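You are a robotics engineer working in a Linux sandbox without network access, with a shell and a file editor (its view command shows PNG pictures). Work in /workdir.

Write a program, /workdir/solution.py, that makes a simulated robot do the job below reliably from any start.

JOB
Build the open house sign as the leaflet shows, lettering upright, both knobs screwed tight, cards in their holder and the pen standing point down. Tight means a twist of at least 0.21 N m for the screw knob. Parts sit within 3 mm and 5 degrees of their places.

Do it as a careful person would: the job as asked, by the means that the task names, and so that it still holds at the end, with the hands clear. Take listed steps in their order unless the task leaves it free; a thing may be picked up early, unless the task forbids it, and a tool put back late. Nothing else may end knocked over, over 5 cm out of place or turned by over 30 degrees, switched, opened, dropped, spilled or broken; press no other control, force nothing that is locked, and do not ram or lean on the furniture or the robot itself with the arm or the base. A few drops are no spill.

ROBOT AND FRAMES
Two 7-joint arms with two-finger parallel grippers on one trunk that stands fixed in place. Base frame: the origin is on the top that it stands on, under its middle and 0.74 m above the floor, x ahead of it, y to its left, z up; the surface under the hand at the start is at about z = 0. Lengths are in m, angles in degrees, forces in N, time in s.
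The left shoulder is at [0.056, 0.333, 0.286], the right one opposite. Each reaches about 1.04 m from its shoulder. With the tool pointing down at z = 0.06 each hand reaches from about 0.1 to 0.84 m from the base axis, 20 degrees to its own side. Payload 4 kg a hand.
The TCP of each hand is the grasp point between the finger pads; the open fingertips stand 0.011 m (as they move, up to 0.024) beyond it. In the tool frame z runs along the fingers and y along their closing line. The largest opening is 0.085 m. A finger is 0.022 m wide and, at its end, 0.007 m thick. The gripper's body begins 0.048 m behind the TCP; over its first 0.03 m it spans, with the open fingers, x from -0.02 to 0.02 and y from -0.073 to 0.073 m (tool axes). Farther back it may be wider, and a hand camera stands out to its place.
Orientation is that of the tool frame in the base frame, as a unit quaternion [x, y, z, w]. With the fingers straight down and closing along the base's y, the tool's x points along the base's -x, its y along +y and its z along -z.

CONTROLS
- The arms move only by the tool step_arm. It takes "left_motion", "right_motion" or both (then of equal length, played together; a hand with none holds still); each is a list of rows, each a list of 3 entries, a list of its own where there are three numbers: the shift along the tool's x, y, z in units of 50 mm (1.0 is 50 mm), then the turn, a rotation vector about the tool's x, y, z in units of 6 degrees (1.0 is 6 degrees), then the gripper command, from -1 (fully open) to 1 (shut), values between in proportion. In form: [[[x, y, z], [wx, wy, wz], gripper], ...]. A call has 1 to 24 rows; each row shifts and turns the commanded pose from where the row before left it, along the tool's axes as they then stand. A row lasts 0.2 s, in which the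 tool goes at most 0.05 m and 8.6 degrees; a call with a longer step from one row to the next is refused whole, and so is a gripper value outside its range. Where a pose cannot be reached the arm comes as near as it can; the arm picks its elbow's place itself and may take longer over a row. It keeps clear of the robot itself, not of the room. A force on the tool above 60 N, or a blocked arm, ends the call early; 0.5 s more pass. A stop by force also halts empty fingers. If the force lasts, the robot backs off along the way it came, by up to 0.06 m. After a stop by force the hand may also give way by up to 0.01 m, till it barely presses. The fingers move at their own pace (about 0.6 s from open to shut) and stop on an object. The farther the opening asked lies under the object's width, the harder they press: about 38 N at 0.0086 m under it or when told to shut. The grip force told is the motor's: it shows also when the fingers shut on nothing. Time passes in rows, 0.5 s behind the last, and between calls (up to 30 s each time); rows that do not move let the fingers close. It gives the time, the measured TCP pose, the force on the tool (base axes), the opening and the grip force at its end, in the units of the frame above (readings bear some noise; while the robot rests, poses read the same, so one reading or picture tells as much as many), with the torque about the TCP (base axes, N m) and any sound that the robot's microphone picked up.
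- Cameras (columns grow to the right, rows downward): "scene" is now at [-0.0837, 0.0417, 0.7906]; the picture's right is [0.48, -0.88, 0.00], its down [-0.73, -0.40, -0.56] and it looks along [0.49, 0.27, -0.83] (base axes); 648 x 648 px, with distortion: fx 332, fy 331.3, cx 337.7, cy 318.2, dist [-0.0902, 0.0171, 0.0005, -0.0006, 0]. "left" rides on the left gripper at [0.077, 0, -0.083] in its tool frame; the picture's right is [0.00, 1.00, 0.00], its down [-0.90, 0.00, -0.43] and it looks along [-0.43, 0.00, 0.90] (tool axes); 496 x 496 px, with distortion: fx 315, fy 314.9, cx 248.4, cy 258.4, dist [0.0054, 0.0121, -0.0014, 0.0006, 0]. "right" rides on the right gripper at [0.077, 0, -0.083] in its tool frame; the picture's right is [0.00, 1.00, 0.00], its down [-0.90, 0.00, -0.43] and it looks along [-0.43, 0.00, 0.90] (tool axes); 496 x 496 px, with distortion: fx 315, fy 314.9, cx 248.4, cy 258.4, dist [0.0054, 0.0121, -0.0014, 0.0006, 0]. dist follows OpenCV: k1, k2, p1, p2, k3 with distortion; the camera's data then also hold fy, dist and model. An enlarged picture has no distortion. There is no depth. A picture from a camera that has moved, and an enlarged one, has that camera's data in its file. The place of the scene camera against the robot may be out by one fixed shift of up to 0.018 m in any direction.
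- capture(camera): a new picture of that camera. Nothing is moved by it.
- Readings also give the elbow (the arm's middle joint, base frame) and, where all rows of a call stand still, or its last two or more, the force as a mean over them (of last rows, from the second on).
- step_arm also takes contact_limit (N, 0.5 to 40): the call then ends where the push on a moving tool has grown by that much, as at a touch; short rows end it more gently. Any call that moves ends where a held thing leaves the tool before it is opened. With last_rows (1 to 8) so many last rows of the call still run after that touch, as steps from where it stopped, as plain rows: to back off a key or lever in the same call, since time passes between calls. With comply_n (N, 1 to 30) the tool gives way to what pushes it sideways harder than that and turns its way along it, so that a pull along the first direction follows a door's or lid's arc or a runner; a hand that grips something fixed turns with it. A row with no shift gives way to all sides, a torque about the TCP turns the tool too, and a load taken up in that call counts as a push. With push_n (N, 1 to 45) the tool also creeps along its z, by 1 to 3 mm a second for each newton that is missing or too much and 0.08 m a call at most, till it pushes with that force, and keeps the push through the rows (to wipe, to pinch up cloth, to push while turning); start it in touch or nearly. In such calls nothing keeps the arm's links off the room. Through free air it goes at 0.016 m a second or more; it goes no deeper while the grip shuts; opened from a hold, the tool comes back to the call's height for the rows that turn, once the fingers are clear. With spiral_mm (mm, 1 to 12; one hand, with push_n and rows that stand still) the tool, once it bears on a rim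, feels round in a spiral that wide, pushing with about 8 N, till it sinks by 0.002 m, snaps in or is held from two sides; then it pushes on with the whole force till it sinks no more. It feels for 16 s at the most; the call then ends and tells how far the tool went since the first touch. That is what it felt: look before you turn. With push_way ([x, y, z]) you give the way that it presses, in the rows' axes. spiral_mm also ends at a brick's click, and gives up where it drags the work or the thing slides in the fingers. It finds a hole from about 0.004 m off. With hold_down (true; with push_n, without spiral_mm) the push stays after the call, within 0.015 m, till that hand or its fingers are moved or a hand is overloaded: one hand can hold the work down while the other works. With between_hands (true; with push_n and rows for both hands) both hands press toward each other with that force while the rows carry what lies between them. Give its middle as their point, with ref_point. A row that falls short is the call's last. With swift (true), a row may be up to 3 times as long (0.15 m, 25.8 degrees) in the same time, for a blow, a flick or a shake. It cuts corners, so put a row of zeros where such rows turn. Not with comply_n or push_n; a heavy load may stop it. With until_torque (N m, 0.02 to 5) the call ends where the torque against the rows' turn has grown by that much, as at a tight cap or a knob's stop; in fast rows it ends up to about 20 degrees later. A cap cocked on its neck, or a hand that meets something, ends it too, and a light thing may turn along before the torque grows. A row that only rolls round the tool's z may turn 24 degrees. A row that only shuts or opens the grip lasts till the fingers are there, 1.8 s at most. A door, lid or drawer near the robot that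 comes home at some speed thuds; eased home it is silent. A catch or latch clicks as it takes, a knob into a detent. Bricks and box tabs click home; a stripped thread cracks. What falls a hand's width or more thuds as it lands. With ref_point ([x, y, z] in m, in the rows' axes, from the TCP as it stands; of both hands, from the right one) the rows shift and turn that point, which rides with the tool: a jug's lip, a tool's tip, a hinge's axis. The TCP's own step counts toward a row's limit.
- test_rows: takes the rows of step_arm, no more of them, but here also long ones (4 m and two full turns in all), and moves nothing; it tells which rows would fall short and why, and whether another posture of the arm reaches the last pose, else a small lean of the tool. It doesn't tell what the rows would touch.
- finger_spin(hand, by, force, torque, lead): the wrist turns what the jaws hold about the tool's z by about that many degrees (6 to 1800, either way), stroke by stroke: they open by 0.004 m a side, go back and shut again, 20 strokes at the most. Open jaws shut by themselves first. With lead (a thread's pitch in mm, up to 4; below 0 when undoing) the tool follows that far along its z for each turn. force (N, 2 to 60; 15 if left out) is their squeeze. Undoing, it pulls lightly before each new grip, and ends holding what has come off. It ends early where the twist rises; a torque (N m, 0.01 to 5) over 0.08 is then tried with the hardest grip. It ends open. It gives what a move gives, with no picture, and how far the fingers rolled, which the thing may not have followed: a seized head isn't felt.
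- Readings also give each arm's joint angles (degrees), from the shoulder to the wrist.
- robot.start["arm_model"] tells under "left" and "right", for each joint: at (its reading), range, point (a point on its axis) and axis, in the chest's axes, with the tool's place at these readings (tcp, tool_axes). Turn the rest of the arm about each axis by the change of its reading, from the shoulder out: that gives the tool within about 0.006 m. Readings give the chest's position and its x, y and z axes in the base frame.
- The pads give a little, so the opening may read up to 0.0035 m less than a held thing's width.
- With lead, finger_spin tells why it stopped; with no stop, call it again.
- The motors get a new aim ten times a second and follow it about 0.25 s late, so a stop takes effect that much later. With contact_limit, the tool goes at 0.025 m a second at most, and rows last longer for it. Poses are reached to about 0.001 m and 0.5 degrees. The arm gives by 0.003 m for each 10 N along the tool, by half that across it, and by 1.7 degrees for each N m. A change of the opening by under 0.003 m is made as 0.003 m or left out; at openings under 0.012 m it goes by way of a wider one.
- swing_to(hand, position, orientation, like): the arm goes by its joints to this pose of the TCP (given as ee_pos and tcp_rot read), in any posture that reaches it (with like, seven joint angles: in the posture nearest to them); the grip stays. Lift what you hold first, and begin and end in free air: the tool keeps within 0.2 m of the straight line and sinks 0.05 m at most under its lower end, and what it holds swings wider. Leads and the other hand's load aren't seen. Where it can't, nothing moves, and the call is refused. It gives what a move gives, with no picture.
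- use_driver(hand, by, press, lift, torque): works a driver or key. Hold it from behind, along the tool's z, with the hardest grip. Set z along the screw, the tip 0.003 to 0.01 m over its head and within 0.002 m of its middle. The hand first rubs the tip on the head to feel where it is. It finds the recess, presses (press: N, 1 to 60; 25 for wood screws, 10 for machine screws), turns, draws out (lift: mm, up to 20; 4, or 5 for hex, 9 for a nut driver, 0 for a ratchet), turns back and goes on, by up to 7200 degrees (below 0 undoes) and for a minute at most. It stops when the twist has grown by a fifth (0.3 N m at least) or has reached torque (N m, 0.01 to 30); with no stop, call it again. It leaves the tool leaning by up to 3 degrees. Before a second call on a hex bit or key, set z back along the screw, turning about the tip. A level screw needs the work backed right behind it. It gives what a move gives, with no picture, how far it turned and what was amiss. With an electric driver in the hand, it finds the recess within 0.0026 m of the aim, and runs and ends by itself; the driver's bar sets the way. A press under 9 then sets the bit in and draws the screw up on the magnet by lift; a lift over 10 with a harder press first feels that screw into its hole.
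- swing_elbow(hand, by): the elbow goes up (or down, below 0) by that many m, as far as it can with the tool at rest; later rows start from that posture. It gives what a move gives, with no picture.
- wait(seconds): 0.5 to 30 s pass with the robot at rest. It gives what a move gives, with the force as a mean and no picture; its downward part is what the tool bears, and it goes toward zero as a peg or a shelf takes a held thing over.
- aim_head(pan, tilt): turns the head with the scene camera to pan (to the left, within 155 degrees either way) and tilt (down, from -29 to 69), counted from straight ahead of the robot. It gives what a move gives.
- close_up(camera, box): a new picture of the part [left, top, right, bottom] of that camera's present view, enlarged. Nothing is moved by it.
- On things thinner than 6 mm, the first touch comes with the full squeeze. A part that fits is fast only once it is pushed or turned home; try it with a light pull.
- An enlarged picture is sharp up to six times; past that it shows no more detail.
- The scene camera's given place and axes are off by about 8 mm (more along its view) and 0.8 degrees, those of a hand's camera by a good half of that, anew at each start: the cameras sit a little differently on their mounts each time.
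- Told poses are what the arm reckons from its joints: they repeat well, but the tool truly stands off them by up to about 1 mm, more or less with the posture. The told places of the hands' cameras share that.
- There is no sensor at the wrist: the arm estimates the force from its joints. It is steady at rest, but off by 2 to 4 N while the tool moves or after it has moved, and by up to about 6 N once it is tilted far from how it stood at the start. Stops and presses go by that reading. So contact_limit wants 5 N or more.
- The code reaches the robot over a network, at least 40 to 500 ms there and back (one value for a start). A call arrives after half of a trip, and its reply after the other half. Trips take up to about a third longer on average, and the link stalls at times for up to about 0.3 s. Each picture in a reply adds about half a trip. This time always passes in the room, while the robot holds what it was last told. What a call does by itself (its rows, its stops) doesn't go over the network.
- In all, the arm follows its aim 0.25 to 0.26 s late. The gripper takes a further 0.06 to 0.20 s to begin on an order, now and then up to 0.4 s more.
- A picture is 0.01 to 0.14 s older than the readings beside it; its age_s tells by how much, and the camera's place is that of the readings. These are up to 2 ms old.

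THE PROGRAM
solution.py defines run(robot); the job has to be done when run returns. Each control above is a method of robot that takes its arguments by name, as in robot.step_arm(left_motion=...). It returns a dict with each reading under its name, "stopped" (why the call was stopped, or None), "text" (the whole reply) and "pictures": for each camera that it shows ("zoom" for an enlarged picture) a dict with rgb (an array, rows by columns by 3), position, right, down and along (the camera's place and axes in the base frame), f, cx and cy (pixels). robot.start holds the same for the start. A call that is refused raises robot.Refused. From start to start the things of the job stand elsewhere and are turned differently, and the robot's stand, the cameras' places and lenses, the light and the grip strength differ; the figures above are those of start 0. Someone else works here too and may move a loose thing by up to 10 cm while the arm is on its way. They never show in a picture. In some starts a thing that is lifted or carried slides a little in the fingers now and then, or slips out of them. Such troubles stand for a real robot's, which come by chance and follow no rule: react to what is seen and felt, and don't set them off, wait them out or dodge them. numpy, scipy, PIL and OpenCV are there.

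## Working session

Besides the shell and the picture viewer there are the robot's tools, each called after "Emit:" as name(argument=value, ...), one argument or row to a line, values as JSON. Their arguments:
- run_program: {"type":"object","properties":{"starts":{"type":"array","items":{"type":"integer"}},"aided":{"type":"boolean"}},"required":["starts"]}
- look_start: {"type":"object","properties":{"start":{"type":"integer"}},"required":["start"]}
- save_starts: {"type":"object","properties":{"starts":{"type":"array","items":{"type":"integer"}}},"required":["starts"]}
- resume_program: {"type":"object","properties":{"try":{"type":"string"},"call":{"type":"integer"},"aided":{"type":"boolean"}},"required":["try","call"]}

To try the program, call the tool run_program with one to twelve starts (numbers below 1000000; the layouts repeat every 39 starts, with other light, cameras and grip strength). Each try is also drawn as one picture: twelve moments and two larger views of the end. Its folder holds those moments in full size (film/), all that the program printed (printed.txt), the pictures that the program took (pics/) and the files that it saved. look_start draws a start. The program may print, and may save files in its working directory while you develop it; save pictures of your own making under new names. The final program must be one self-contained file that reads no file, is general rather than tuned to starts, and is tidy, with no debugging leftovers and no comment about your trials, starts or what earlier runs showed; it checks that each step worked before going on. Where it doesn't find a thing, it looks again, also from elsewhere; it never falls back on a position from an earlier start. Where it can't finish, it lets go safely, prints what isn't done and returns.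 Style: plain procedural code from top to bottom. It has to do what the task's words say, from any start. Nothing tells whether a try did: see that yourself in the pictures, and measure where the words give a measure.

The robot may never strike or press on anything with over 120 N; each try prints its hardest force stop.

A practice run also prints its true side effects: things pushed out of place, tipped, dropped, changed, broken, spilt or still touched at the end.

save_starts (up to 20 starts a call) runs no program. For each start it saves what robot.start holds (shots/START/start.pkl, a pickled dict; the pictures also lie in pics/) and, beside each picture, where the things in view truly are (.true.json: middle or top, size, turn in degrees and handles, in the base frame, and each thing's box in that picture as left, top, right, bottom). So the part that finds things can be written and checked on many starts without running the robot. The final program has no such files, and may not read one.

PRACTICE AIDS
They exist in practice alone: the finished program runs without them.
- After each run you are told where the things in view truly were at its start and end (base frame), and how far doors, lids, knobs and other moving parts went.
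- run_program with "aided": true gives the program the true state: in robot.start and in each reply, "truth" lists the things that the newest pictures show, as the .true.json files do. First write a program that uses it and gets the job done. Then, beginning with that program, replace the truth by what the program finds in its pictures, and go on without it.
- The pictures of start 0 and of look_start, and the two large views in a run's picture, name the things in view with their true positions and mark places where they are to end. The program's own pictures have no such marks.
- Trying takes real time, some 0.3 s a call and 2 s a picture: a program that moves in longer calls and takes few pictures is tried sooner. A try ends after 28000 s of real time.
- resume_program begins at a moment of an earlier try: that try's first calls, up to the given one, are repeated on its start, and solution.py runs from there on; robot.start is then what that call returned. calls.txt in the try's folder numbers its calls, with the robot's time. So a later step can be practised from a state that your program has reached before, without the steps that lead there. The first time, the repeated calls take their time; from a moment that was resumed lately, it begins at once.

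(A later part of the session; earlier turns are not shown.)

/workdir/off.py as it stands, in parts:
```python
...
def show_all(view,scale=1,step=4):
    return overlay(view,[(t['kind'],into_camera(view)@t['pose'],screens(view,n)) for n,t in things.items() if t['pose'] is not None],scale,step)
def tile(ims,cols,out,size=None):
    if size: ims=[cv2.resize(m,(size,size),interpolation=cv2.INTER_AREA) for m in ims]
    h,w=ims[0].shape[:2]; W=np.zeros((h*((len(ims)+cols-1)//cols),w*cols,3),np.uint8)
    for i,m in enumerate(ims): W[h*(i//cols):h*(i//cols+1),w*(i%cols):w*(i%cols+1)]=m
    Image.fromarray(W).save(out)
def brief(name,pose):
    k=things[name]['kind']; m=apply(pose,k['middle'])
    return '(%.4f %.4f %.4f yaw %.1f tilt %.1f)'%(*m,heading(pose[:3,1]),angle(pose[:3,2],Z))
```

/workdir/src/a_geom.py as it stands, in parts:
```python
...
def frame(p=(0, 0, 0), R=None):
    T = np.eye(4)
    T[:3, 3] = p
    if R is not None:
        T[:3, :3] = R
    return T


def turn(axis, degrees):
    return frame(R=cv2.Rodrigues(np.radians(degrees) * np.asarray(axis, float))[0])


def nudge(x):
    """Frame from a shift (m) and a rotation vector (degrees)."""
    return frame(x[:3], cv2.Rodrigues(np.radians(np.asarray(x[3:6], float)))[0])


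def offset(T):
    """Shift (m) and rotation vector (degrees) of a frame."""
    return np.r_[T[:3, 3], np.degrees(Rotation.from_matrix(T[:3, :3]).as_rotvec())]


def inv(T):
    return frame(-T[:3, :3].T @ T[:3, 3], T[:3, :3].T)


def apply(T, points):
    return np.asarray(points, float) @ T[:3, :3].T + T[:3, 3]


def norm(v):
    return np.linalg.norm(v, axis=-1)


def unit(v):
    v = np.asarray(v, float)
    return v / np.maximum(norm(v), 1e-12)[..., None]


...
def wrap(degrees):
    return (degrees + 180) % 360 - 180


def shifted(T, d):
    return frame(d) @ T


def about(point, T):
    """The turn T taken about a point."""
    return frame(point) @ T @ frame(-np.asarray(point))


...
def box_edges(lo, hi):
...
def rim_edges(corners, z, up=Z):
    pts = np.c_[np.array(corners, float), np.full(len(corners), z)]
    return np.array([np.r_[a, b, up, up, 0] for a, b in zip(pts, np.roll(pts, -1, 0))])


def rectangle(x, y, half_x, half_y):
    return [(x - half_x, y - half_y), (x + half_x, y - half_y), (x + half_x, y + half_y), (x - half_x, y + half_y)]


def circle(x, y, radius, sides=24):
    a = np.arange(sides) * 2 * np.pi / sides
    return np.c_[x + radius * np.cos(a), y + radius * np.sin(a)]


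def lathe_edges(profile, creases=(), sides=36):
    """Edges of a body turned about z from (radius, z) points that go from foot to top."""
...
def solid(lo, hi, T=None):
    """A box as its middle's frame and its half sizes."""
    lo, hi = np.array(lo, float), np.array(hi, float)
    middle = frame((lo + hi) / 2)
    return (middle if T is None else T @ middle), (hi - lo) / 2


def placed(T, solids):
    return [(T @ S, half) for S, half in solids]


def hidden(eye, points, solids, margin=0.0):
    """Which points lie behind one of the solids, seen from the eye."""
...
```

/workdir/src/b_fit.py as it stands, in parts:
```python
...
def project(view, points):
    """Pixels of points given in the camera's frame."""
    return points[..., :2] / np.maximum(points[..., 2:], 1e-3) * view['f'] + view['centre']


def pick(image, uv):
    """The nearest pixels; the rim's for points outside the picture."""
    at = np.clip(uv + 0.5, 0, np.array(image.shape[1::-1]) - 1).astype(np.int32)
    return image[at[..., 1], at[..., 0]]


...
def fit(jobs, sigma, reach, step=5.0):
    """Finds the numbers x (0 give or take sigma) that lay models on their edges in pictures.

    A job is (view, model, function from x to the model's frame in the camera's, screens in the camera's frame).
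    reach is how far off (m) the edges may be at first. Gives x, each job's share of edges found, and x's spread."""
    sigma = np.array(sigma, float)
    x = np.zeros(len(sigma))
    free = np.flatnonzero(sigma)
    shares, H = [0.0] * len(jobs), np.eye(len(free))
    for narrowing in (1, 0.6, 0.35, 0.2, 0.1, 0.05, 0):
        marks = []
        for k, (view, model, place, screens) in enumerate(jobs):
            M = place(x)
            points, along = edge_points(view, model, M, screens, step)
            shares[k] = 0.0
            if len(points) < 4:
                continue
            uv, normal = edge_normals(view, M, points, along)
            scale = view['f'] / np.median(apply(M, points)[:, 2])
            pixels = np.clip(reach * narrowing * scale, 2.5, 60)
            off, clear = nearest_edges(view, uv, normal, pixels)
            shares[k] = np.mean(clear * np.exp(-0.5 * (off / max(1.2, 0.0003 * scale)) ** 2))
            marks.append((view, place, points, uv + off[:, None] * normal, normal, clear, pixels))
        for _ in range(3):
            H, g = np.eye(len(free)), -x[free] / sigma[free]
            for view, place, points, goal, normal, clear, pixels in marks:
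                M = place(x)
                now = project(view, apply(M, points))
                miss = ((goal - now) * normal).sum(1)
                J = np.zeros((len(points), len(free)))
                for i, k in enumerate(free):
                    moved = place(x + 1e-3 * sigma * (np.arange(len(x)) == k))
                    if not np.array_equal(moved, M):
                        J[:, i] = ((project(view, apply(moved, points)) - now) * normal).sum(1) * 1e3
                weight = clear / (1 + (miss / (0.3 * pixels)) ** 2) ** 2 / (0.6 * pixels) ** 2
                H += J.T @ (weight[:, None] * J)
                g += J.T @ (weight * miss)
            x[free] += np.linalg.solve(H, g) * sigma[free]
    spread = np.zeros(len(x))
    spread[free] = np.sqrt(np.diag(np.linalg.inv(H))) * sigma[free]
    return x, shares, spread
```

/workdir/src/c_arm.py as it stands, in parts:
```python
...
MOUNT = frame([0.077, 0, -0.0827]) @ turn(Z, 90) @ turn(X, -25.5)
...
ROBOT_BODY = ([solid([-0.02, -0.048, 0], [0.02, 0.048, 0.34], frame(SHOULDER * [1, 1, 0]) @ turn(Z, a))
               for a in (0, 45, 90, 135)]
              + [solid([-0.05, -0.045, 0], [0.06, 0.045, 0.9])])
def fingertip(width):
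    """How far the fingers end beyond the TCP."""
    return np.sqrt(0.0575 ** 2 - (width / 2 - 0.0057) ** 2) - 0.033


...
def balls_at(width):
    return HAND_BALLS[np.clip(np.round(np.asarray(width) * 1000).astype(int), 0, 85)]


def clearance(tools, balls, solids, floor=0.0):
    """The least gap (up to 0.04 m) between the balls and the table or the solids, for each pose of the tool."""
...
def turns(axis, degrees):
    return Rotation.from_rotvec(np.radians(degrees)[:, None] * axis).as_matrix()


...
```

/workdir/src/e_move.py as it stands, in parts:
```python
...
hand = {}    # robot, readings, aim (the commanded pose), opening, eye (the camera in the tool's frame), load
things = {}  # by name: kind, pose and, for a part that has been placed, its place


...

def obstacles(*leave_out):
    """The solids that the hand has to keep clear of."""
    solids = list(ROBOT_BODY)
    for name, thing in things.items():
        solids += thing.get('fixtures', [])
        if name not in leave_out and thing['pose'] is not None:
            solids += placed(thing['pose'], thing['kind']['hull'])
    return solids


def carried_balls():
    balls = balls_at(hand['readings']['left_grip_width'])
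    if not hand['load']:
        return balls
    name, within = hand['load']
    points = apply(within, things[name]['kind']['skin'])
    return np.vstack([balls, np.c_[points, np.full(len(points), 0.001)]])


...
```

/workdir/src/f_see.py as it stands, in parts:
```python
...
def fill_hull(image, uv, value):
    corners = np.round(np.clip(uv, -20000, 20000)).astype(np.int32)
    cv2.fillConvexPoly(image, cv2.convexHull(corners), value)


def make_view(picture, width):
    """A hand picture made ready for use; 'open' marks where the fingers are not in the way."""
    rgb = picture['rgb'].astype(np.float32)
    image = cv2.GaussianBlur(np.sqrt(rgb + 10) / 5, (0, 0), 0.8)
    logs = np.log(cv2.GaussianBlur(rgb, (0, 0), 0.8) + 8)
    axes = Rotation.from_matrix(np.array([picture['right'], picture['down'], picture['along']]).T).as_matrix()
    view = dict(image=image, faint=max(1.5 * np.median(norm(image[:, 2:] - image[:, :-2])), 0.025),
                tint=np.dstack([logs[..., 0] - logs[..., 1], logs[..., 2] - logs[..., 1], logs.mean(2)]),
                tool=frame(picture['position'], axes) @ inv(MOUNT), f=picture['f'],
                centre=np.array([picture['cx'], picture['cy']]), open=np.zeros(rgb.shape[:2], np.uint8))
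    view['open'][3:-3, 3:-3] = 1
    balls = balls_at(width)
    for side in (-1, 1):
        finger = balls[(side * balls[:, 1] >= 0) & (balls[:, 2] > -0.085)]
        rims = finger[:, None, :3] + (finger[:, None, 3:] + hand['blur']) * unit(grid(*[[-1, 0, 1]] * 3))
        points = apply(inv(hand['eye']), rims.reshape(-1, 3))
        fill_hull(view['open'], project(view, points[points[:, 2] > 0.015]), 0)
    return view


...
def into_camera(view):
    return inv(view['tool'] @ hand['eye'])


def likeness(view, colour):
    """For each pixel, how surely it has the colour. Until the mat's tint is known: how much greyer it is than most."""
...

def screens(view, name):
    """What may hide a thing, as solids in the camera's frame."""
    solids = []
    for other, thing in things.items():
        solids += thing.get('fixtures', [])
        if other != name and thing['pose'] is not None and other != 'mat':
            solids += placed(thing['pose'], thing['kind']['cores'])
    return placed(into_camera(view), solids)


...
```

View /workdir/a.png

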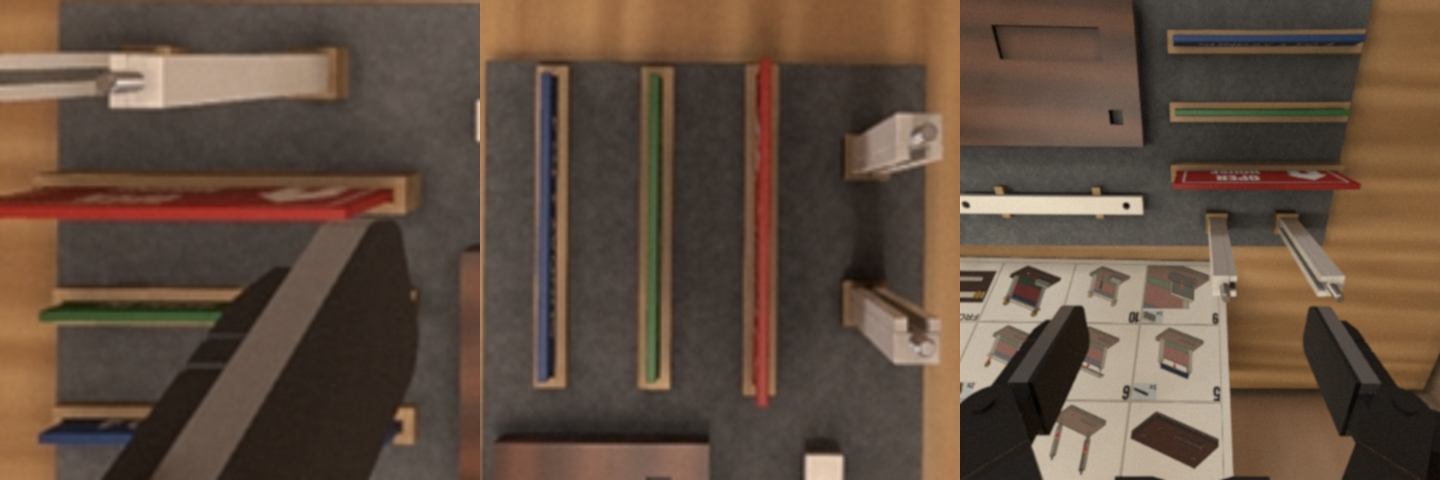

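```bash
cd /workdir && cat > src/d_parts.py <<'E'

# ---------------------------------------------------------------- the parts of the kit
# Each part's frame has z up and y along the sign, as the part stands in the finished sign.

MAT_TOP = 0.008
POST_X, POST_Y, POST_HEIGHT = 0.035, 0.098, 0.147
RECESS, PEN_HOLE = (-0.03, 0.04, -0.006), (-0.03, -0.075, -0.026)
KNOB_SHAPE = [(0.011, 0), (0.011, 0.0124), (0.015, 0.016), (0.015, 0.028), (0.0103, 0.0347), (0.005, 0.0373)]
PEN_SHAPE = [(0.001, 0), (0.0055, 0.016), (0.0055, 0.118), (0.0038, 0.128)]
UPRIGHT, ON_FACE, ON_END = [np.eye(4)], [turn(Y, 90)], [turn(X, 90)]
HALF_TURNS = [np.eye(4), turn(Z, 180)]
ALL_ROUND = [turn(Z, a) for a in range(0, 360, 15)]


def grid(*axes):
    return np.stack(np.meshgrid(*axes, indexing='ij'), -1).reshape(-1, len(axes))


def steps(first, last, step):
    return np.linspace(first, last, int(np.ceil((last - first) / step - 1e-6)) + 1)


def skeleton(solids, spacing):
    """Points along the edges of solids."""
    points = []
    for S, half in solids:
        inner = grid(*(steps(-h, h, spacing) for h in half))
        points.append(apply(S, inner[(np.abs(inner) > half - 1e-9).sum(1) >= 2]))
    return np.vstack(points)


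def face_points(S, half):
    """Points well within the faces of a solid."""
    shares = grid(*[[-1, -0.7, -0.25, 0.25, 0.7, 1]] * 3)
    return apply(S, shares[(np.abs(shares) == 1).sum(1) == 1] * half)


def ways_to_grip(lo, hi, axis, points, leans, enough, seats=((0, 0, 0),)):
    """Tool poses that close across one axis of the box lo..hi, with one of its points at one of the tool's seats.

    Gives the poses, their widths, and their pad areas on the box as a share of what is enough."""
    lo, hi, across = np.array(lo), np.array(hi), np.eye(3)[axis]
    way = -Z if axis < 2 else X
    square = frame(R=np.c_[np.cross(across, way), across, way])
    attitudes = [turn(across, a) @ square @ flip @ inv(frame(seat)) for a in leans for flip in HALF_TURNS for seat in seats]
    poses = np.array([shifted(T, p + across * ((lo + hi) / 2 - p)) for p in points for T in attitudes])
    width = hi[axis] - lo[axis]
    pad = grid(steps(-0.01, 0.01, 0.002), [0], fingertip(width) - steps(0.001, 0.037, 0.002))
    spots = pad @ poses[:, :3, :3].transpose(0, 2, 1) + poses[:, None, :3, 3]
    hold = ((spots > lo) & (spots < hi)).all(2).sum(1) * 4e-6 / enough
    return poses[hold > 0.6], np.full((hold > 0.6).sum(), width), hold[hold > 0.6]


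def make_kind(colour, hull, edges=None, cores=None, outline=None, grips=(), **more):
    """All that is known of a kind of part.

    hull: boxes that hold it, the main one first; cores: boxes within it; outline: the box that it looks like;
    twins: turns that leave it the same; lookalikes: turns that leave its outline nearly the same;
    lies: how it may be found; rests: how it may be put down; rack: the boxes of the rack that it comes in."""
    hull = [solid(*box) for box in hull]
    kind = dict(colour=colour, hull=hull, middle=hull[0][0][:3, 3], skin=skeleton(hull, 0.016),
                cores=hull if cores is None else [solid(*box) for box in cores],
                outline=solid(*outline) if outline else hull[0],
                edges=np.vstack(edges or [box_edges(S[:3, 3] - half, S[:3, 3] + half) for S, half in hull]),
                twins=UPRIGHT, lookalikes=UPRIGHT, lies=UPRIGHT, rests=[], rack=[], marks=[])
    kind.update(more)
    kind['paint'] = [(colour, face_points(*kind['outline']))] + kind['marks']
    if grips:
        poses, widths, holds = (np.concatenate(each) for each in zip(*(ways_to_grip(*grip) for grip in grips)))
        fits = clearance(poses, balls_at(widths + 0.007), hull, -1) > 0.002
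        poses, widths, holds = poses[fits], widths[fits], holds[fits]
        sights = (kind['skin'] - (poses @ MOUNT)[:, None, :3, 3]) @ (poses @ MOUNT)[:, :3, :3]
        unseen = (sights[..., 1] < -0.77 * sights[..., 2]).any(1)
        aside = norm((poses[:, :3, 3] + 0.006 * poses[:, :3, 2] - kind['middle'])[:, :2])
        kind.update(grasps=poses, widths=widths,
                    costs=12 * np.maximum(1 - holds, 0) ** 2 + 1.5 * unseen + (aside / 0.035) ** 2)
    return kind


def base_kind():
    body = [-0.065, -0.125, -0.026], [0.065, 0.125, 0]
    holes = [rectangle(POST_X, y, 0.0073, 0.0073) for y in (-POST_Y, POST_Y)]
    holes += [circle(*PEN_HOLE[:2], 0.006), rectangle(*RECESS[:2], 0.014, 0.051)]
    return make_kind('walnut', [body], [box_edges(*body)] + [rim_edges(hole, 0) for hole in holes],
                     lookalikes=HALF_TURNS)


def leaflet_kind():
    kind = make_kind('white', [([-0.001, -0.21, 0], [0.001, 0.21, 0.31])], lies=[turn(Y, 31)])
    prop = solid([-0.001, -0.21, -0.27], [0.001, 0.21, 0], frame([0, 0, 0.31]) @ turn(Y, -38))
    kind['hull'] = kind['hull'] + [prop]
    kind['skin'] = skeleton(kind['hull'], 0.05)
    return kind


def post_kind():
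    body = [-0.01, -0.01, 0], [0.01, 0.01, POST_HEIGHT]
    tenon = [-0.007, -0.007, -0.017], [0.007, 0.007, 0]
    stud = [-0.004, -0.004, POST_HEIGHT], [0.004, 0.004, POST_HEIGHT + 0.02]
    box = box_edges(*body)
    notched = (box[:, [1, 2, 4, 5]] == [0.01, POST_HEIGHT] * 2).all(1)
    notch = [(-0.01, 0.01), (-0.005, 0.01), (-0.005, 0.004), (0.005, 0.004), (0.005, 0.01), (0.01, 0.01)]
    edges = [box[~notched], rim_edges(notch, POST_HEIGHT)[:-1], box_edges([-0.007, -0.007, -0.015], tenon[1]),
             lathe_edges([(0.004, POST_HEIGHT), (0.004, POST_HEIGHT + 0.019)], sides=16),
             [np.r_[x, 0.01, 0, x, 0.01, POST_HEIGHT - 0.01, Y, Y, 0] for x in (-0.0036, 0.0036)]]
    points = grid([0], [0], [0.13, 0.115, 0.1, 0.085])
    return make_kind('white', [body, tenon, stud], edges,
                     [body, ([-0.003, -0.003, POST_HEIGHT], [0.003, 0.003, POST_HEIGHT + 0.019])],
                     grips=[(*body, axis, points, range(-90, 91, 15), 5e-4) for axis in (0, 1)],
                     lookalikes=ALL_ROUND[::6], lies=UPRIGHT + ON_FACE, rests=ON_FACE + ON_END,
                     rack=[solid([-0.014, -0.014, -0.018], [0.014, 0.014, 0])])


def panel_kind(colour, height, sunk):
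    body = [-0.003, -0.093, 0], [0.003, 0.093, height]
    points = grid([0], steps(-0.024, 0.024, 0.006), height + steps(-0.006, 0.015, 0.003))
    return make_kind(colour, [body], grips=[(*body, 0, points, range(-24, 25, 3), 4e-4)],
                     lies=UPRIGHT + ON_FACE, rack=[solid([-0.011, -0.1, 0], [0.011, 0.1, sunk])])


def rail_kind():
    body = [-0.011, -0.118, 0], [0.011, 0.118, 0.01]
    holes = [rim_edges(circle(0, y, 0.0049), 0.01) for y in (-POST_Y, POST_Y)]
    points = grid([0], steps(-0.024, 0.024, 0.006), steps(0.006, 0.021, 0.003))
    return make_kind('white', [body], [box_edges(*body)] + holes,
                     grips=[(*body, 0, points, range(-24, 1, 6), 2.2e-4)], twins=HALF_TURNS, rests=UPRIGHT,
                     rack=[solid([-0.021, y - 0.006, -0.012], [0.021, y + 0.006, 0]) for y in (-0.059, 0.059)])


def knob_kind():
    band = [-0.015, -0.002, 0.016], [0.015, 0.002, 0.028]
    seats = grid([-0.004, 0, 0.004], [0], [0.004, 0.009, 0.013])
    lookalikes = [np.eye(4), turn(X, 180)] + [Rz @ turn(X, a) for Rz in ALL_ROUND[::2] for a in (90, 125, 154)]
    return make_kind('brass', [([-0.015, -0.015, 0], [0.015, 0.015, 0.0373])], [lathe_edges(KNOB_SHAPE, [0])],
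                     [([-0.0075, -0.0075, 0], [0.0075, 0.0075, 0.034]), ([-0.01, -0.01, 0.016], [0.01, 0.01, 0.028])],
                     ([-0.0105, -0.0105, 0.005], [0.0105, 0.0105, 0.033]),
                     [(*band, 0, [0.022 * Z], steps(-180, 0, 7.5), 4.5e-5, seats)],
                     twins=ALL_ROUND, lookalikes=lookalikes, rests=UPRIGHT + ON_END)


def block_grips(body):
    height, along = body[1][2], steps(-0.048, 0.048, 0.008)
    return [(*body, 0, grid([0], along, steps(height - 0.021, height + 0.009, 0.005)), steps(-75, 0, 7.5), 3.5e-4),
            (*body, 2, grid(steps(-0.015, 0.015, 0.005), along, [0]), range(0, 180, 15), 2e-4)]


def holder_kind():
    body = [-0.013, -0.05, 0], [0.013, 0.05, 0.028]
    return make_kind('black', [body], [box_edges(*body), rim_edges(rectangle(0, 0, 0.0085, 0.046), 0.028)],
                     grips=block_grips(body), twins=HALF_TURNS, lies=UPRIGHT + ON_END, rests=UPRIGHT + ON_END,
                     lookalikes=[turn(Y, a) for a in (0, -12, 12, -25, 25, 90, 180, 270)])


def cards_kind():
    body = [-0.007, -0.0445, 0], [0.007, 0.0445, 0.051]
    stripe = [np.r_[side * 0.007, -0.0445, 0.047, side * 0.007, 0.0445, 0.047, side * X, side * X, 0]
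              for side in (-1, 1)]
    return make_kind('white', [body], [box_edges(*body), stripe], grips=block_grips(body), twins=HALF_TURNS,
                     lies=UPRIGHT + ON_FACE + ON_END, rests=UPRIGHT + ON_FACE + ON_END,
                     lookalikes=[np.eye(4), turn(Y, 10), turn(Y, -10), turn(X, 180)],
                     marks=[('teal', grid([-0.007, 0.007], steps(-0.04, 0.04, 0.01), [0.049]))])


def pen_kind():
    barrel = [-0.0055, -0.002, 0.03], [0.0055, 0.002, 0.118]
    return make_kind('teal', [([-0.0055, -0.0055, 0], [0.0055, 0.0055, 0.128])], [lathe_edges(PEN_SHAPE, [3], 24)],
                     [([-0.0038, -0.0038, 0.016], [0.0038, 0.0038, 0.118])],
                     ([-0.004, -0.004, 0.02], [0.004, 0.004, 0.126]),
                     [(*barrel, 0, grid([0], [0], [0.095, 0.11]), steps(-90, 0, 7.5), 9e-5,
                       grid([0], [0], [0.006, 0.014]))],
                     twins=ALL_ROUND, lies=UPRIGHT + ON_END, rests=ON_END, lookalikes=[np.eye(4), turn(X, 180)],
                     rack=[solid([-0.012, -0.012, 0], [0.012, 0.012, 0.022])])


def make_kit():
    """The things of the job, in the order in which they are looked for."""
    post, knob = post_kind(), knob_kind()
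    return {'mat': make_kind('grey', [([-0.14, -0.36, 0], [0.14, 0.36, MAT_TOP])]), 'base': base_kind(),
            'leaflet': leaflet_kind(), 'rail': rail_kind(), 'first post': post, 'second post': post,
            'red panel': panel_kind('red', 0.086, 0.03), 'green strip': panel_kind('green', 0.03, 0.013),
            'blue strip': panel_kind('blue', 0.03, 0.013), 'pen': pen_kind(), 'first knob': knob,
            'second knob': knob, 'holder': holder_kind(), 'cards': cards_kind()}
E
python - <<'E'
s=open('/workdir/src/f_see.py').read()
i=s.index("def screens(view")
s=s[:i].replace("    view['open'][3:-3, 3:-3] = 1\n","    view['open'][3:min(int(picture['cy'] + 0.66 * picture['f']), len(rgb) - 3), 3:-3] = 1\n")
s+='''def known(*leave_out):
    return [thing for name, thing in things.items() if name not in leave_out and thing['pose'] is not None]


def screens(view, *leave_out):
    """What may hide a thing, as solids in the camera's frame."""
    solids = [each for thing in things.values() for each in thing['rack']]
    for thing in known('mat', *leave_out):
        solids += placed(thing['pose'], thing['kind']['cores'])
    return placed(into_camera(view), solids)


def unclaimed(view, solids):
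    """Marks the pixels that show neither the fingers nor one of the solids."""
    free = view['open'].copy()
    for S, half in solids:
        points = apply(into_camera(view), skeleton([(S, half)], 0.1))
        if (points[:, 2] > 0.02).sum() > 2:
            fill_hull(free, project(view, points[points[:, 2] > 0.02]), 0)
    return free.astype(np.float32)


def hulls(*leave_out):
    return [each for thing in known(*leave_out) for each in placed(thing['pose'], thing['kind']['hull'])]
'''
open('/workdir/src/f_see.py','w').write(s)
s=open('/workdir/src/b_fit.py').read()
s=s.replace("Gives x, each job's share of edges found, and x's spread.","Gives x and, for each job, how many edge points it has and found.")
s=s.replace("shares, H = [0.0] * len(jobs), np.eye(len(free))","tally = np.zeros((len(jobs), 2))")
s=s.replace("shares[k] = 0.0","tally[k] = 0")
s=s.replace("shares[k] = np.mean(clear * np.exp(-0.5 * (off / max(1.2, 0.0003 * scale)) ** 2))","tally[k] = len(off), np.sum(clear * np.exp(-0.5 * (off / max(1.2, 0.0003 * scale)) ** 2))")
s=s[:s.index("    spread = np.zeros")]+"    return x, tally\n"
open('/workdir/src/b_fit.py','w').write(s)
s=open('/workdir/src/e_move.py').read()
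a=s.index("def obstacles"); b=s.index("def carried_balls")
s=s[:a]+'''def obstacles(*leave_out):
    """The solids that the hand has to keep clear of."""
    return ROBOT_BODY + clutter + [each for thing in things.values() for each in thing['rack']] + hulls(*leave_out)


'''+s[b:]
s=s.replace("things = {}  # by name: kind, pose and, for a part that has been placed, its place\n","things = {}  # by name: kind, pose (None while unknown) and the solids of its rack\nclutter = []  # solids for whatever else stands on the table\n")
open('/workdir/src/e_move.py','w').write(s)
E
cat > src/g_find.py <<'E'

# ---------------------------------------------------------------- finding things

def over(name, spots):
    """How far spots (x, y) lie within the rim of a flat thing; below zero outside it."""
    S, half = placed(things[name]['pose'], things[name]['kind']['hull'])[0]
    return (half[:2] - np.abs((spots - S[:2, 3]) @ S[:2, :2])).min(-1)


def floor_at(spots):
    """The height of the table, the mat or the base at spots (x, y)."""
    z = np.zeros(len(spots))
    for name, top in (('mat', MAT_TOP), ('base', MAT_TOP + 0.026)):
        if things[name]['pose'] is not None:
            z[over(name, spots) > 0] = top
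    return z


def resting(kind, rest, spots, yaws):
    """Poses of a part that rests so with its middle over the spots, turned by the yaws."""
    poses = np.tile(np.eye(4), (len(spots), 1, 1))
    poses[:, :3, :3] = turns(Z, yaws) @ rest[:3, :3]
    poses[:, :2, 3] = spots - (poses[:, :3, :3] @ kind['middle'])[:, :2]
    poses[:, 2, 3] = floor_at(spots) - apply(rest, kind['edges'][:, :3])[:, 2].min()
    return poses


def outline_scores(kind, poses, maps, depth):
    """For each pose, how well and how evenly the part's colour lies inside its outline and not outside."""
    S, half = kind['outline']
    contrasts, weights = [], []
    for view, colour, free in maps:
        M = (into_camera(view) @ poses @ S).astype(np.float32)
        sight = unit(-np.einsum('nji,nj->ni', M[:, :3, :3], M[:, :3, 3]))
        for axis, extent, direction in zip(np.eye(3), half, M.T[:3, :3].transpose(0, 2, 1)):
            across = np.cross(sight, axis)
            along = np.linspace(-0.7, 0.7, 2 + int(4 * extent / half.max()), dtype=np.float32) * np.float32(extent)
            for side in (-1, 1):
                rims = np.sign(side * across) * half + np.multiply.outer([-depth, depth], side * unit(across))
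                rims = np.einsum('nij,snj->sni', M[:, :3, :3], rims.astype(np.float32)) + M[:, :3, 3]
                uv = project(view, rims[:, None] + along[:, None, None] * direction)
                counts = pick(free, uv).prod(0)
                within, without = pick(colour, uv)
                contrasts.append((counts * (within - without)).sum(0) / np.maximum(counts.sum(0), 1))
                weights.append(counts.mean(0) * np.sqrt(norm(across) * extent / half.max()))
    contrasts, weights = np.array(contrasts), np.array(weights)
    total = weights.sum(0) + 1.0
    mean = (weights * contrasts).sum(0) / total
    return mean - 0.5 * (weights * np.maximum(mean - contrasts, 0)).sum(0) / total


def search(name, views, lies, near, radius):
    """The likeliest poses of a thing within a radius of a spot, going by its colour and outline; the best first."""
    kind = things[name]['kind']
    half = np.sort(kind['outline'][1])
    step = np.clip(half[1] / 4, 0.003, 0.02)
    claimed = hulls(name, 'mat', 'base')
    maps = [(view, cv2.GaussianBlur(likeness(view, kind['colour']), (0, 0), 0.7), unclaimed(view, claimed))
            for view in views]
    spots = grid(*(steps(c - radius, c + radius, step) for c in near[:2]))
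    yaw_step = min(np.degrees(1.5 * step / half[2]), 15)
    found = []
    for rest in lies:
        middles = (resting(kind, rest, spots, np.zeros(len(spots))) @ np.r_[kind['middle'], 1])[:, :3]
        hints = np.zeros(len(spots))
        for view, colour, free in maps:
            seen = apply(into_camera(view), middles)
            soft = cv2.GaussianBlur(colour * free, (0, 0), np.clip(0.6 * half[1] * view['f'] / seen[:, 2].mean(), 1, 30))
            hints += pick(soft * free, project(view, seen))
        upright = rest[2, 2] > 0.99
        yaws = np.arange(0, 360 if not upright else 360 / len(kind['twins']) / 2 if kind['twins'] is ALL_ROUND else 180, yaw_step)
        best = np.argsort(-hints)[:min(30000 // len(yaws), 2000, np.count_nonzero(hints > 0.12))]
        if not len(best):
            continue
        trials = np.c_[np.repeat(spots[best], len(yaws), 0), np.tile(yaws, len(best))]
        scores = outline_scores(kind, resting(kind, rest, trials[:, :2], trials[:, 2]), maps, step)
        for _ in range(3):
            top = trials[np.argmax(scores)]
            alike = (norm(trials[:, :2] - top[:2]) < max(half[1], 0.015)) & (abs(wrap(trials[:, 2] - top[2])) < 30)
            scores[alike] = -1
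            finer = top + grid(*[np.linspace(-1, 1, 7)] * 3) * [step, step, yaw_step]
            poses = resting(kind, rest, finer[:, :2], finer[:, 2])
            close = outline_scores(kind, poses, maps, 0.75 * step)
            found.append((close.max(), poses[np.argmax(close)]))
    return sorted(found, key=lambda each: -each[0])


def paint_match(name, pose, views):
    """For each of a thing's colours, how much of it shows where it should."""
    kind, matches = things[name]['kind'], []
    for colour, points in kind['paint']:
        values = [[0.0]]
        for view in views:
            M = into_camera(view) @ pose
            uv = project(view, apply(M, points))
            seen = ((pick(view['open'], uv) > 0) & ~hidden(inv(M)[:3, 3], points, [kind['outline']], -0.0004)
                    & ~hidden(np.zeros(3), apply(M, points), screens(view, name), -0.0004))
            values.append(pick(likeness(view, colour), uv[seen]))
        matches.append(np.concatenate(values).mean())
    return matches


def best_fit(name, guesses, views, sigma, reach, axes=np.eye(4)):
    """Lays a thing on its edges from each guess, which is good to sigma (shifts and turns along the axes).

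    Gives the best pose, the share of its edges that was found and how well its colour matches."""
    kind, results = things[name]['kind'], []
    for guess in guesses:
        pivot = frame(apply(guess, kind['middle']), axes[:3, :3])
        rest = inv(pivot) @ guess
        jobs = [(view, kind, lambda x, M=into_camera(view) @ pivot: M @ nudge(x) @ rest, screens(view, name))
                for view in views]
        x, tally = fit(jobs, sigma, reach)
        pose = pivot @ nudge(x) @ rest
        results.append((pose, *tally.sum(0), paint_match(name, pose, views)))
    usual = max(np.median([points for _, points, _, _ in results]), 10)
    pose, points, found, paint = max(results, key=lambda r: (r[2] - 0.6 * r[1]) / usual + 0.5 * sum(r[3]))
    return pose, found / (points + 3), paint[0]


def lookalikes(kind, pose):
    return [pose @ about(kind['middle'], T) for T in kind['lookalikes']]


def spot(name, views, near, radius):
    """Finds a thing roughly in pictures from afar. Tells whether it was found."""
    kind = things[name]['kind']
    things[name]['pose'] = None
    found = search(name, views, kind['lies'][:1], near, radius)
    if not found or found[0][0] < 0.35:
        found = sorted(found + search(name, views, kind['lies'][1:], near, radius), key=lambda each: -each[0])
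    if not found or found[0][0] < 0.12:
        return False
    flat = name in ('mat', 'base')
    guesses = lookalikes(kind, found[0][1]) if flat else [found[0][1]]
    sigma = [0.006, 0.006, 0, 0, 0, 2] if flat else [0.004, 0.004, 0.004, 1, 1, 3]
    things[name].update(pose=best_fit(name, guesses, views, sigma, 0.008 if flat else 0.005)[0], sure=False)
    return True


def calibrate(views, sigma, reach):
    """Finds how the camera truly sits on the hand, from the mat and the base as seen from several sides."""
    eye, poses = hand['eye'], {name: things[name]['pose'] for name in ('base', 'mat')}

    def moved(name, x):
        dx, dy, yaw = x[6:9] if name == 'base' else x[9:12]
        return poses[name] @ nudge([dx, dy, 0, 0, 0, yaw])

    jobs = [(view, things[name]['kind'],
             lambda x, view=view, name=name: inv(view['tool'] @ eye @ nudge(x)) @ moved(name, x), screens(view, name))
            for view in views for name in poses]
    x, tally = fit(jobs, [sigma] * 3 + [sigma * 100] * 3 + [sigma, sigma, sigma * 200] * 2, reach)
    hand['eye'] = eye @ nudge(x)
    for name in poses:
        things[name]['pose'] = moved(name, x)
    return tally[::2, 1].sum() / (tally[::2, 0].sum() + 3)


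def mat_tint(views):
    points = apply(things['mat']['pose'], grid(steps(-0.13, 0.13, 0.01), steps(-0.35, 0.35, 0.01), [MAT_TOP]))
    tints = []
    for view in views:
        uv = project(view, apply(into_camera(view), points))
        tints.append(pick(view['tint'], uv[pick(view['open'], uv) > 0]))
    return np.median(np.vstack(tints), 0)


def find_clutter(views):
    """Boxes round whatever is neither bare mat, bare table nor a known thing: low on the mat, high beside it."""
    cell, centre = 0.002, things['mat']['pose'][:2, 3]
    xs, ys = steps(-0.3, 0.3, cell) + centre[0], steps(-0.66, 0.66, cell) + centre[1]
    spots = grid(xs, ys)
    within = over('mat', spots)
    foreign, seen = np.abs(within) > 0.006, np.zeros(len(spots), bool)
    claimed = [(S, half + 0.004) for S, half in obstacles('mat')]
    for view in views:
        uv = project(view, apply(into_camera(view), np.c_[spots, (within > 0) * MAT_TOP]))
        tint = pick(view['tint'], uv) - hand['tint']
        warm = tint[:, 0] - tint[:, 1]
        free = pick(unclaimed(view, claimed), uv) > 0
        foreign &= ~free | np.where(within > 0, warm > 0.18, warm < 0.15)
        seen |= free
    mask = (foreign & seen).reshape(len(xs), len(ys)).astype(np.uint8)
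    count, labels = cv2.connectedComponents(cv2.morphologyEx(mask, cv2.MORPH_CLOSE, np.ones((3, 3), np.uint8)))
    solids = []
    for label in range(1, count):
        cells = labels.ravel() == label
        on_mat = within[cells].mean() > 0
        middle, size, yaw = cv2.minAreaRect(spots[cells].astype(np.float32))
        if cells.sum() >= (3 if on_mat else 100):
            top = 0.021 if on_mat else 0.15 if cells.sum() * cell ** 2 > 0.4 * size[0] * size[1] else 0.01
            half = np.array(size) / 2 + 0.002
            solids.append(solid([*-half, 0], [*half, top], frame([*middle, 0]) @ turn(Z, yaw)))
    return solids
E
cat > t3.py <<'E'
exec(open('off.py').read())
ims=[]
KIT=make_kit()
for k,v in KIT.items(): print(k,len(v.get('grasps',[])),end='; ')
for run_ in sys.argv[1:]:
    L=pickle.load(open(f'runs/{run_}/log.pkl','rb')); hand.update(tint=None,eye=MOUNT,blur=0.005); clutter.clear()
    things.update({n:dict(kind=k,pose=None,rack=[]) for n,k in KIT.items()})
    V=[make_view(l['pic'],l['width']) for l in L]
    for name in things:
        t=time.time()
        ok=spot(name,V,(0.33,0.36),0.5); T=things[name]
        F=search(name,V,T['kind']['lies'][:1],T['pose'][:3,3],0.1)
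        print(name,ok,'%.1fs'%(time.time()-t),[round(float(f[0]),2) for f in F[:5]],brief(name,T['pose']))
        if name=='mat': hand['tint']=mat_tint(V)
        if name=='base':
            for sg,r in ((0.006,0.012),(0.003,0.004)): print('cal',calibrate(V,sg,r),offset(inv(MOUNT)@hand['eye'])*[1e3,1e3,1e3,1,1,1],brief(name,T['pose']))
        T['rack']=placed(T['pose'],T['kind']['rack'])
    t=time.time(); clutter[:]=find_clutter(V); print(time.time()-t,[(S[:3,3],h) for S,h in clutter])
    for i,(S,h) in enumerate(clutter): things[i]=dict(kind=make_kind('grey',[(-h,h)]),pose=S,rack=[])
    ims+=[show_all(v) for v in V]
    things.clear()
tile(ims,3,'a.png')
E
python t3.py 008_start39 008_start40
```

```text
mat 0; base 0; leaflet 0; rail 540; first post 184; second post 184; red panel 2142; green strip 2142; blue strip 2142; pen 100; first knob 432; second knob 432; holder 3297; cards 3224; mat True 0.6s [0.56, 0.56, 0.3] (0.3057 0.3878 0.0040 yaw 90.0 tilt 0.0)
base True 0.6s [0.6, 0.6, 0.36] (0.2430 0.3902 0.0210 yaw 89.4 tilt 0.0)
cal 0.883465510184055 [-2.038  2.289  4.924  0.06   0.233 -0.416] (0.2456 0.3894 0.0210 yaw 89.9 tilt 0.0)
cal 0.8867412609674593 [-2.497  2.447  4.914  0.076  0.263 -0.453] (0.2456 0.3894 0.0210 yaw 90.0 tilt 0.0)
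leaflet True 0.5s [0.61, 0.34, 0.24] (0.5709 0.4328 0.1340 yaw 85.5 tilt 29.9)
rail True 0.8s [0.4, 0.4, 0.34] (0.3811 0.3961 0.0217 yaw 90.0 tilt 0.2)
first post True 1.1s [0.33, 0.32, 0.32] (0.4060 0.6001 0.0988 yaw -90.5 tilt 0.0)
second post True 0.6s [0.39, 0.39, 0.38] (0.4061 0.6893 0.0972 yaw 88.2 tilt 0.3)
red panel True 0.2s [0.59, 0.58, 0.44] (0.3408 0.6455 0.0541 yaw 90.0 tilt 0.8)
green strip True 0.6s [0.55, 0.44, 0.43] (0.2763 0.6443 0.0228 yaw 90.0 tilt 0.1)
blue strip True 0.7s [0.36, 0.27, 0.27] (0.2090 0.6460 0.0233 yaw -89.6 tilt 0.2)
pen True 0.6s [0.31, 0.15, 0.11] (0.3754 0.1545 0.0728 yaw 88.3 tilt 0.1)
first knob True 0.2s [0.47, 0.47, 0.22] (0.2985 0.2485 0.0265 yaw 84.9 tilt 0.0)
second knob True 0.2s [0.46, 0.14, 0.12] (0.3856 0.2077 0.0255 yaw 105.0 tilt 0.0)
holder True 0.6s [0.39, 0.3, 0.3] (0.1506 0.1192 0.0139 yaw 154.5 tilt 0.0)
cards True 0.4s [0.51, 0.5, 0.46] (0.6708 0.6406 0.0255 yaw 177.8 tilt 0.1)
0.07144308090209961 [(array([0.216, 0.209, 0.011]), array([0.005, 0.004, 0.011])), (array([ 0.246, -0.192,  0.005]), array([0.08 , 0.026, 0.005])), (array([0.272, 0.253, 0.011]), array([0.007, 0.006, 0.011])), (array([0.29 , 0.106, 0.011]), array([0.018, 0.056, 0.011])), (array([0.29 , 0.21 , 0.011]), array([0.004, 0.004, 0.011])), (array([ 0.31 , -0.163,  0.005]), array([0.051, 0.02 , 0.005])), (array([ 0.333, -0.205,  0.075]), array([0.067, 0.005, 0.075])), (array([ 0.414, -0.211,  0.075]), array([0.061, 0.07 , 0.075])), (array([0.361, 0.325, 0.011]), array([0.003, 0.003, 0.011])), (array([0.366, 0.202, 0.011]), array([0.004, 0.002, 0.011]))]
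mat True 0.6s [0.64, 0.64, 0.18] (0.3606 0.4355 0.0040 yaw -89.8 tilt 0.0)
base True 0.6s [0.58, 0.56, 0.27] (0.3012 0.4338 0.0210 yaw 90.0 tilt 0.0)
cal 0.6877205334558206 [ 0.422 -3.093 -4.099 -0.277 -0.086  0.025] (0.3008 0.4352 0.0210 yaw 90.3 tilt 0.0)
cal 0.6930235794684156 [ 0.409 -3.569 -4.077 -0.332 -0.096  0.014] (0.3008 0.4353 0.0210 yaw 90.3 tilt 0.0)
leaflet True 0.5s [0.6, 0.32, 0.3] (0.6462 0.4220 0.1313 yaw 88.8 tilt 31.1)
rail True 0.8s [0.43, 0.43, 0.34] (0.4359 0.4419 0.0203 yaw 90.2 tilt 0.1)
first post True 0.8s [0.45, 0.45, 0.43] (0.4608 0.6560 0.0972 yaw 92.5 tilt 0.3)
second post True 0.7s [0.36, 0.36, 0.36] (0.4602 0.7465 0.0972 yaw -91.3 tilt 0.2)
red panel True 0.3s [0.61, 0.6, 0.41] (0.3946 0.6959 0.0498 yaw -89.8 tilt 0.4)
green strip True 0.7s [0.61, 0.55, 0.55] (0.3288 0.7007 0.0236 yaw 90.1 tilt 0.2)
blue strip True 0.7s [0.55, 0.47, 0.45] (0.2641 0.7223 0.0242 yaw 90.0 tilt 0.2)
pen True 0.6s [0.3, 0.11, 0.11] (0.4301 0.2106 0.0719 yaw 99.7 tilt 0.1)
first knob True 0.2s [0.42, 0.28, 0.09] (0.5379 0.2518 0.0188 yaw 90.0 tilt 0.0)
second knob True 0.2s [0.23, 0.17, 0.07] (0.1578 0.3346 0.0187 yaw 105.0 tilt 0.0)
holder True 1.1s [0.3, 0.17, 0.17] (0.2023 0.1696 0.0139 yaw 161.5 tilt 0.0)
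cards True 0.5s [0.49, 0.49, 0.46] (0.6729 0.6346 0.0254 yaw 177.9 tilt 0.4)
0.0695641040802002 [(array([0.299, 0.567, 0.011]), array([0.068, 0.004, 0.011])), (array([0.266, 0.607, 0.011]), array([0.01 , 0.013, 0.011])), (array([ 0.292, -0.146,  0.005]), array([0.025, 0.081, 0.005])), (array([0.336, 0.149, 0.011]), array([0.054, 0.017, 0.011])), (array([ 0.36 , -0.147,  0.005]), array([0.026, 0.08 , 0.005])), (array([0.387, 0.049, 0.075]), array([0.023, 0.008, 0.075])), (array([ 0.468, -0.163,  0.075]), array([0.079, 0.06 , 0.075])), (array([0.411, 0.21 , 0.011]), array([0.007, 0.002, 0.011])), (array([0.427, 0.189, 0.011]), array([0.013, 0.005, 0.011]))]
```

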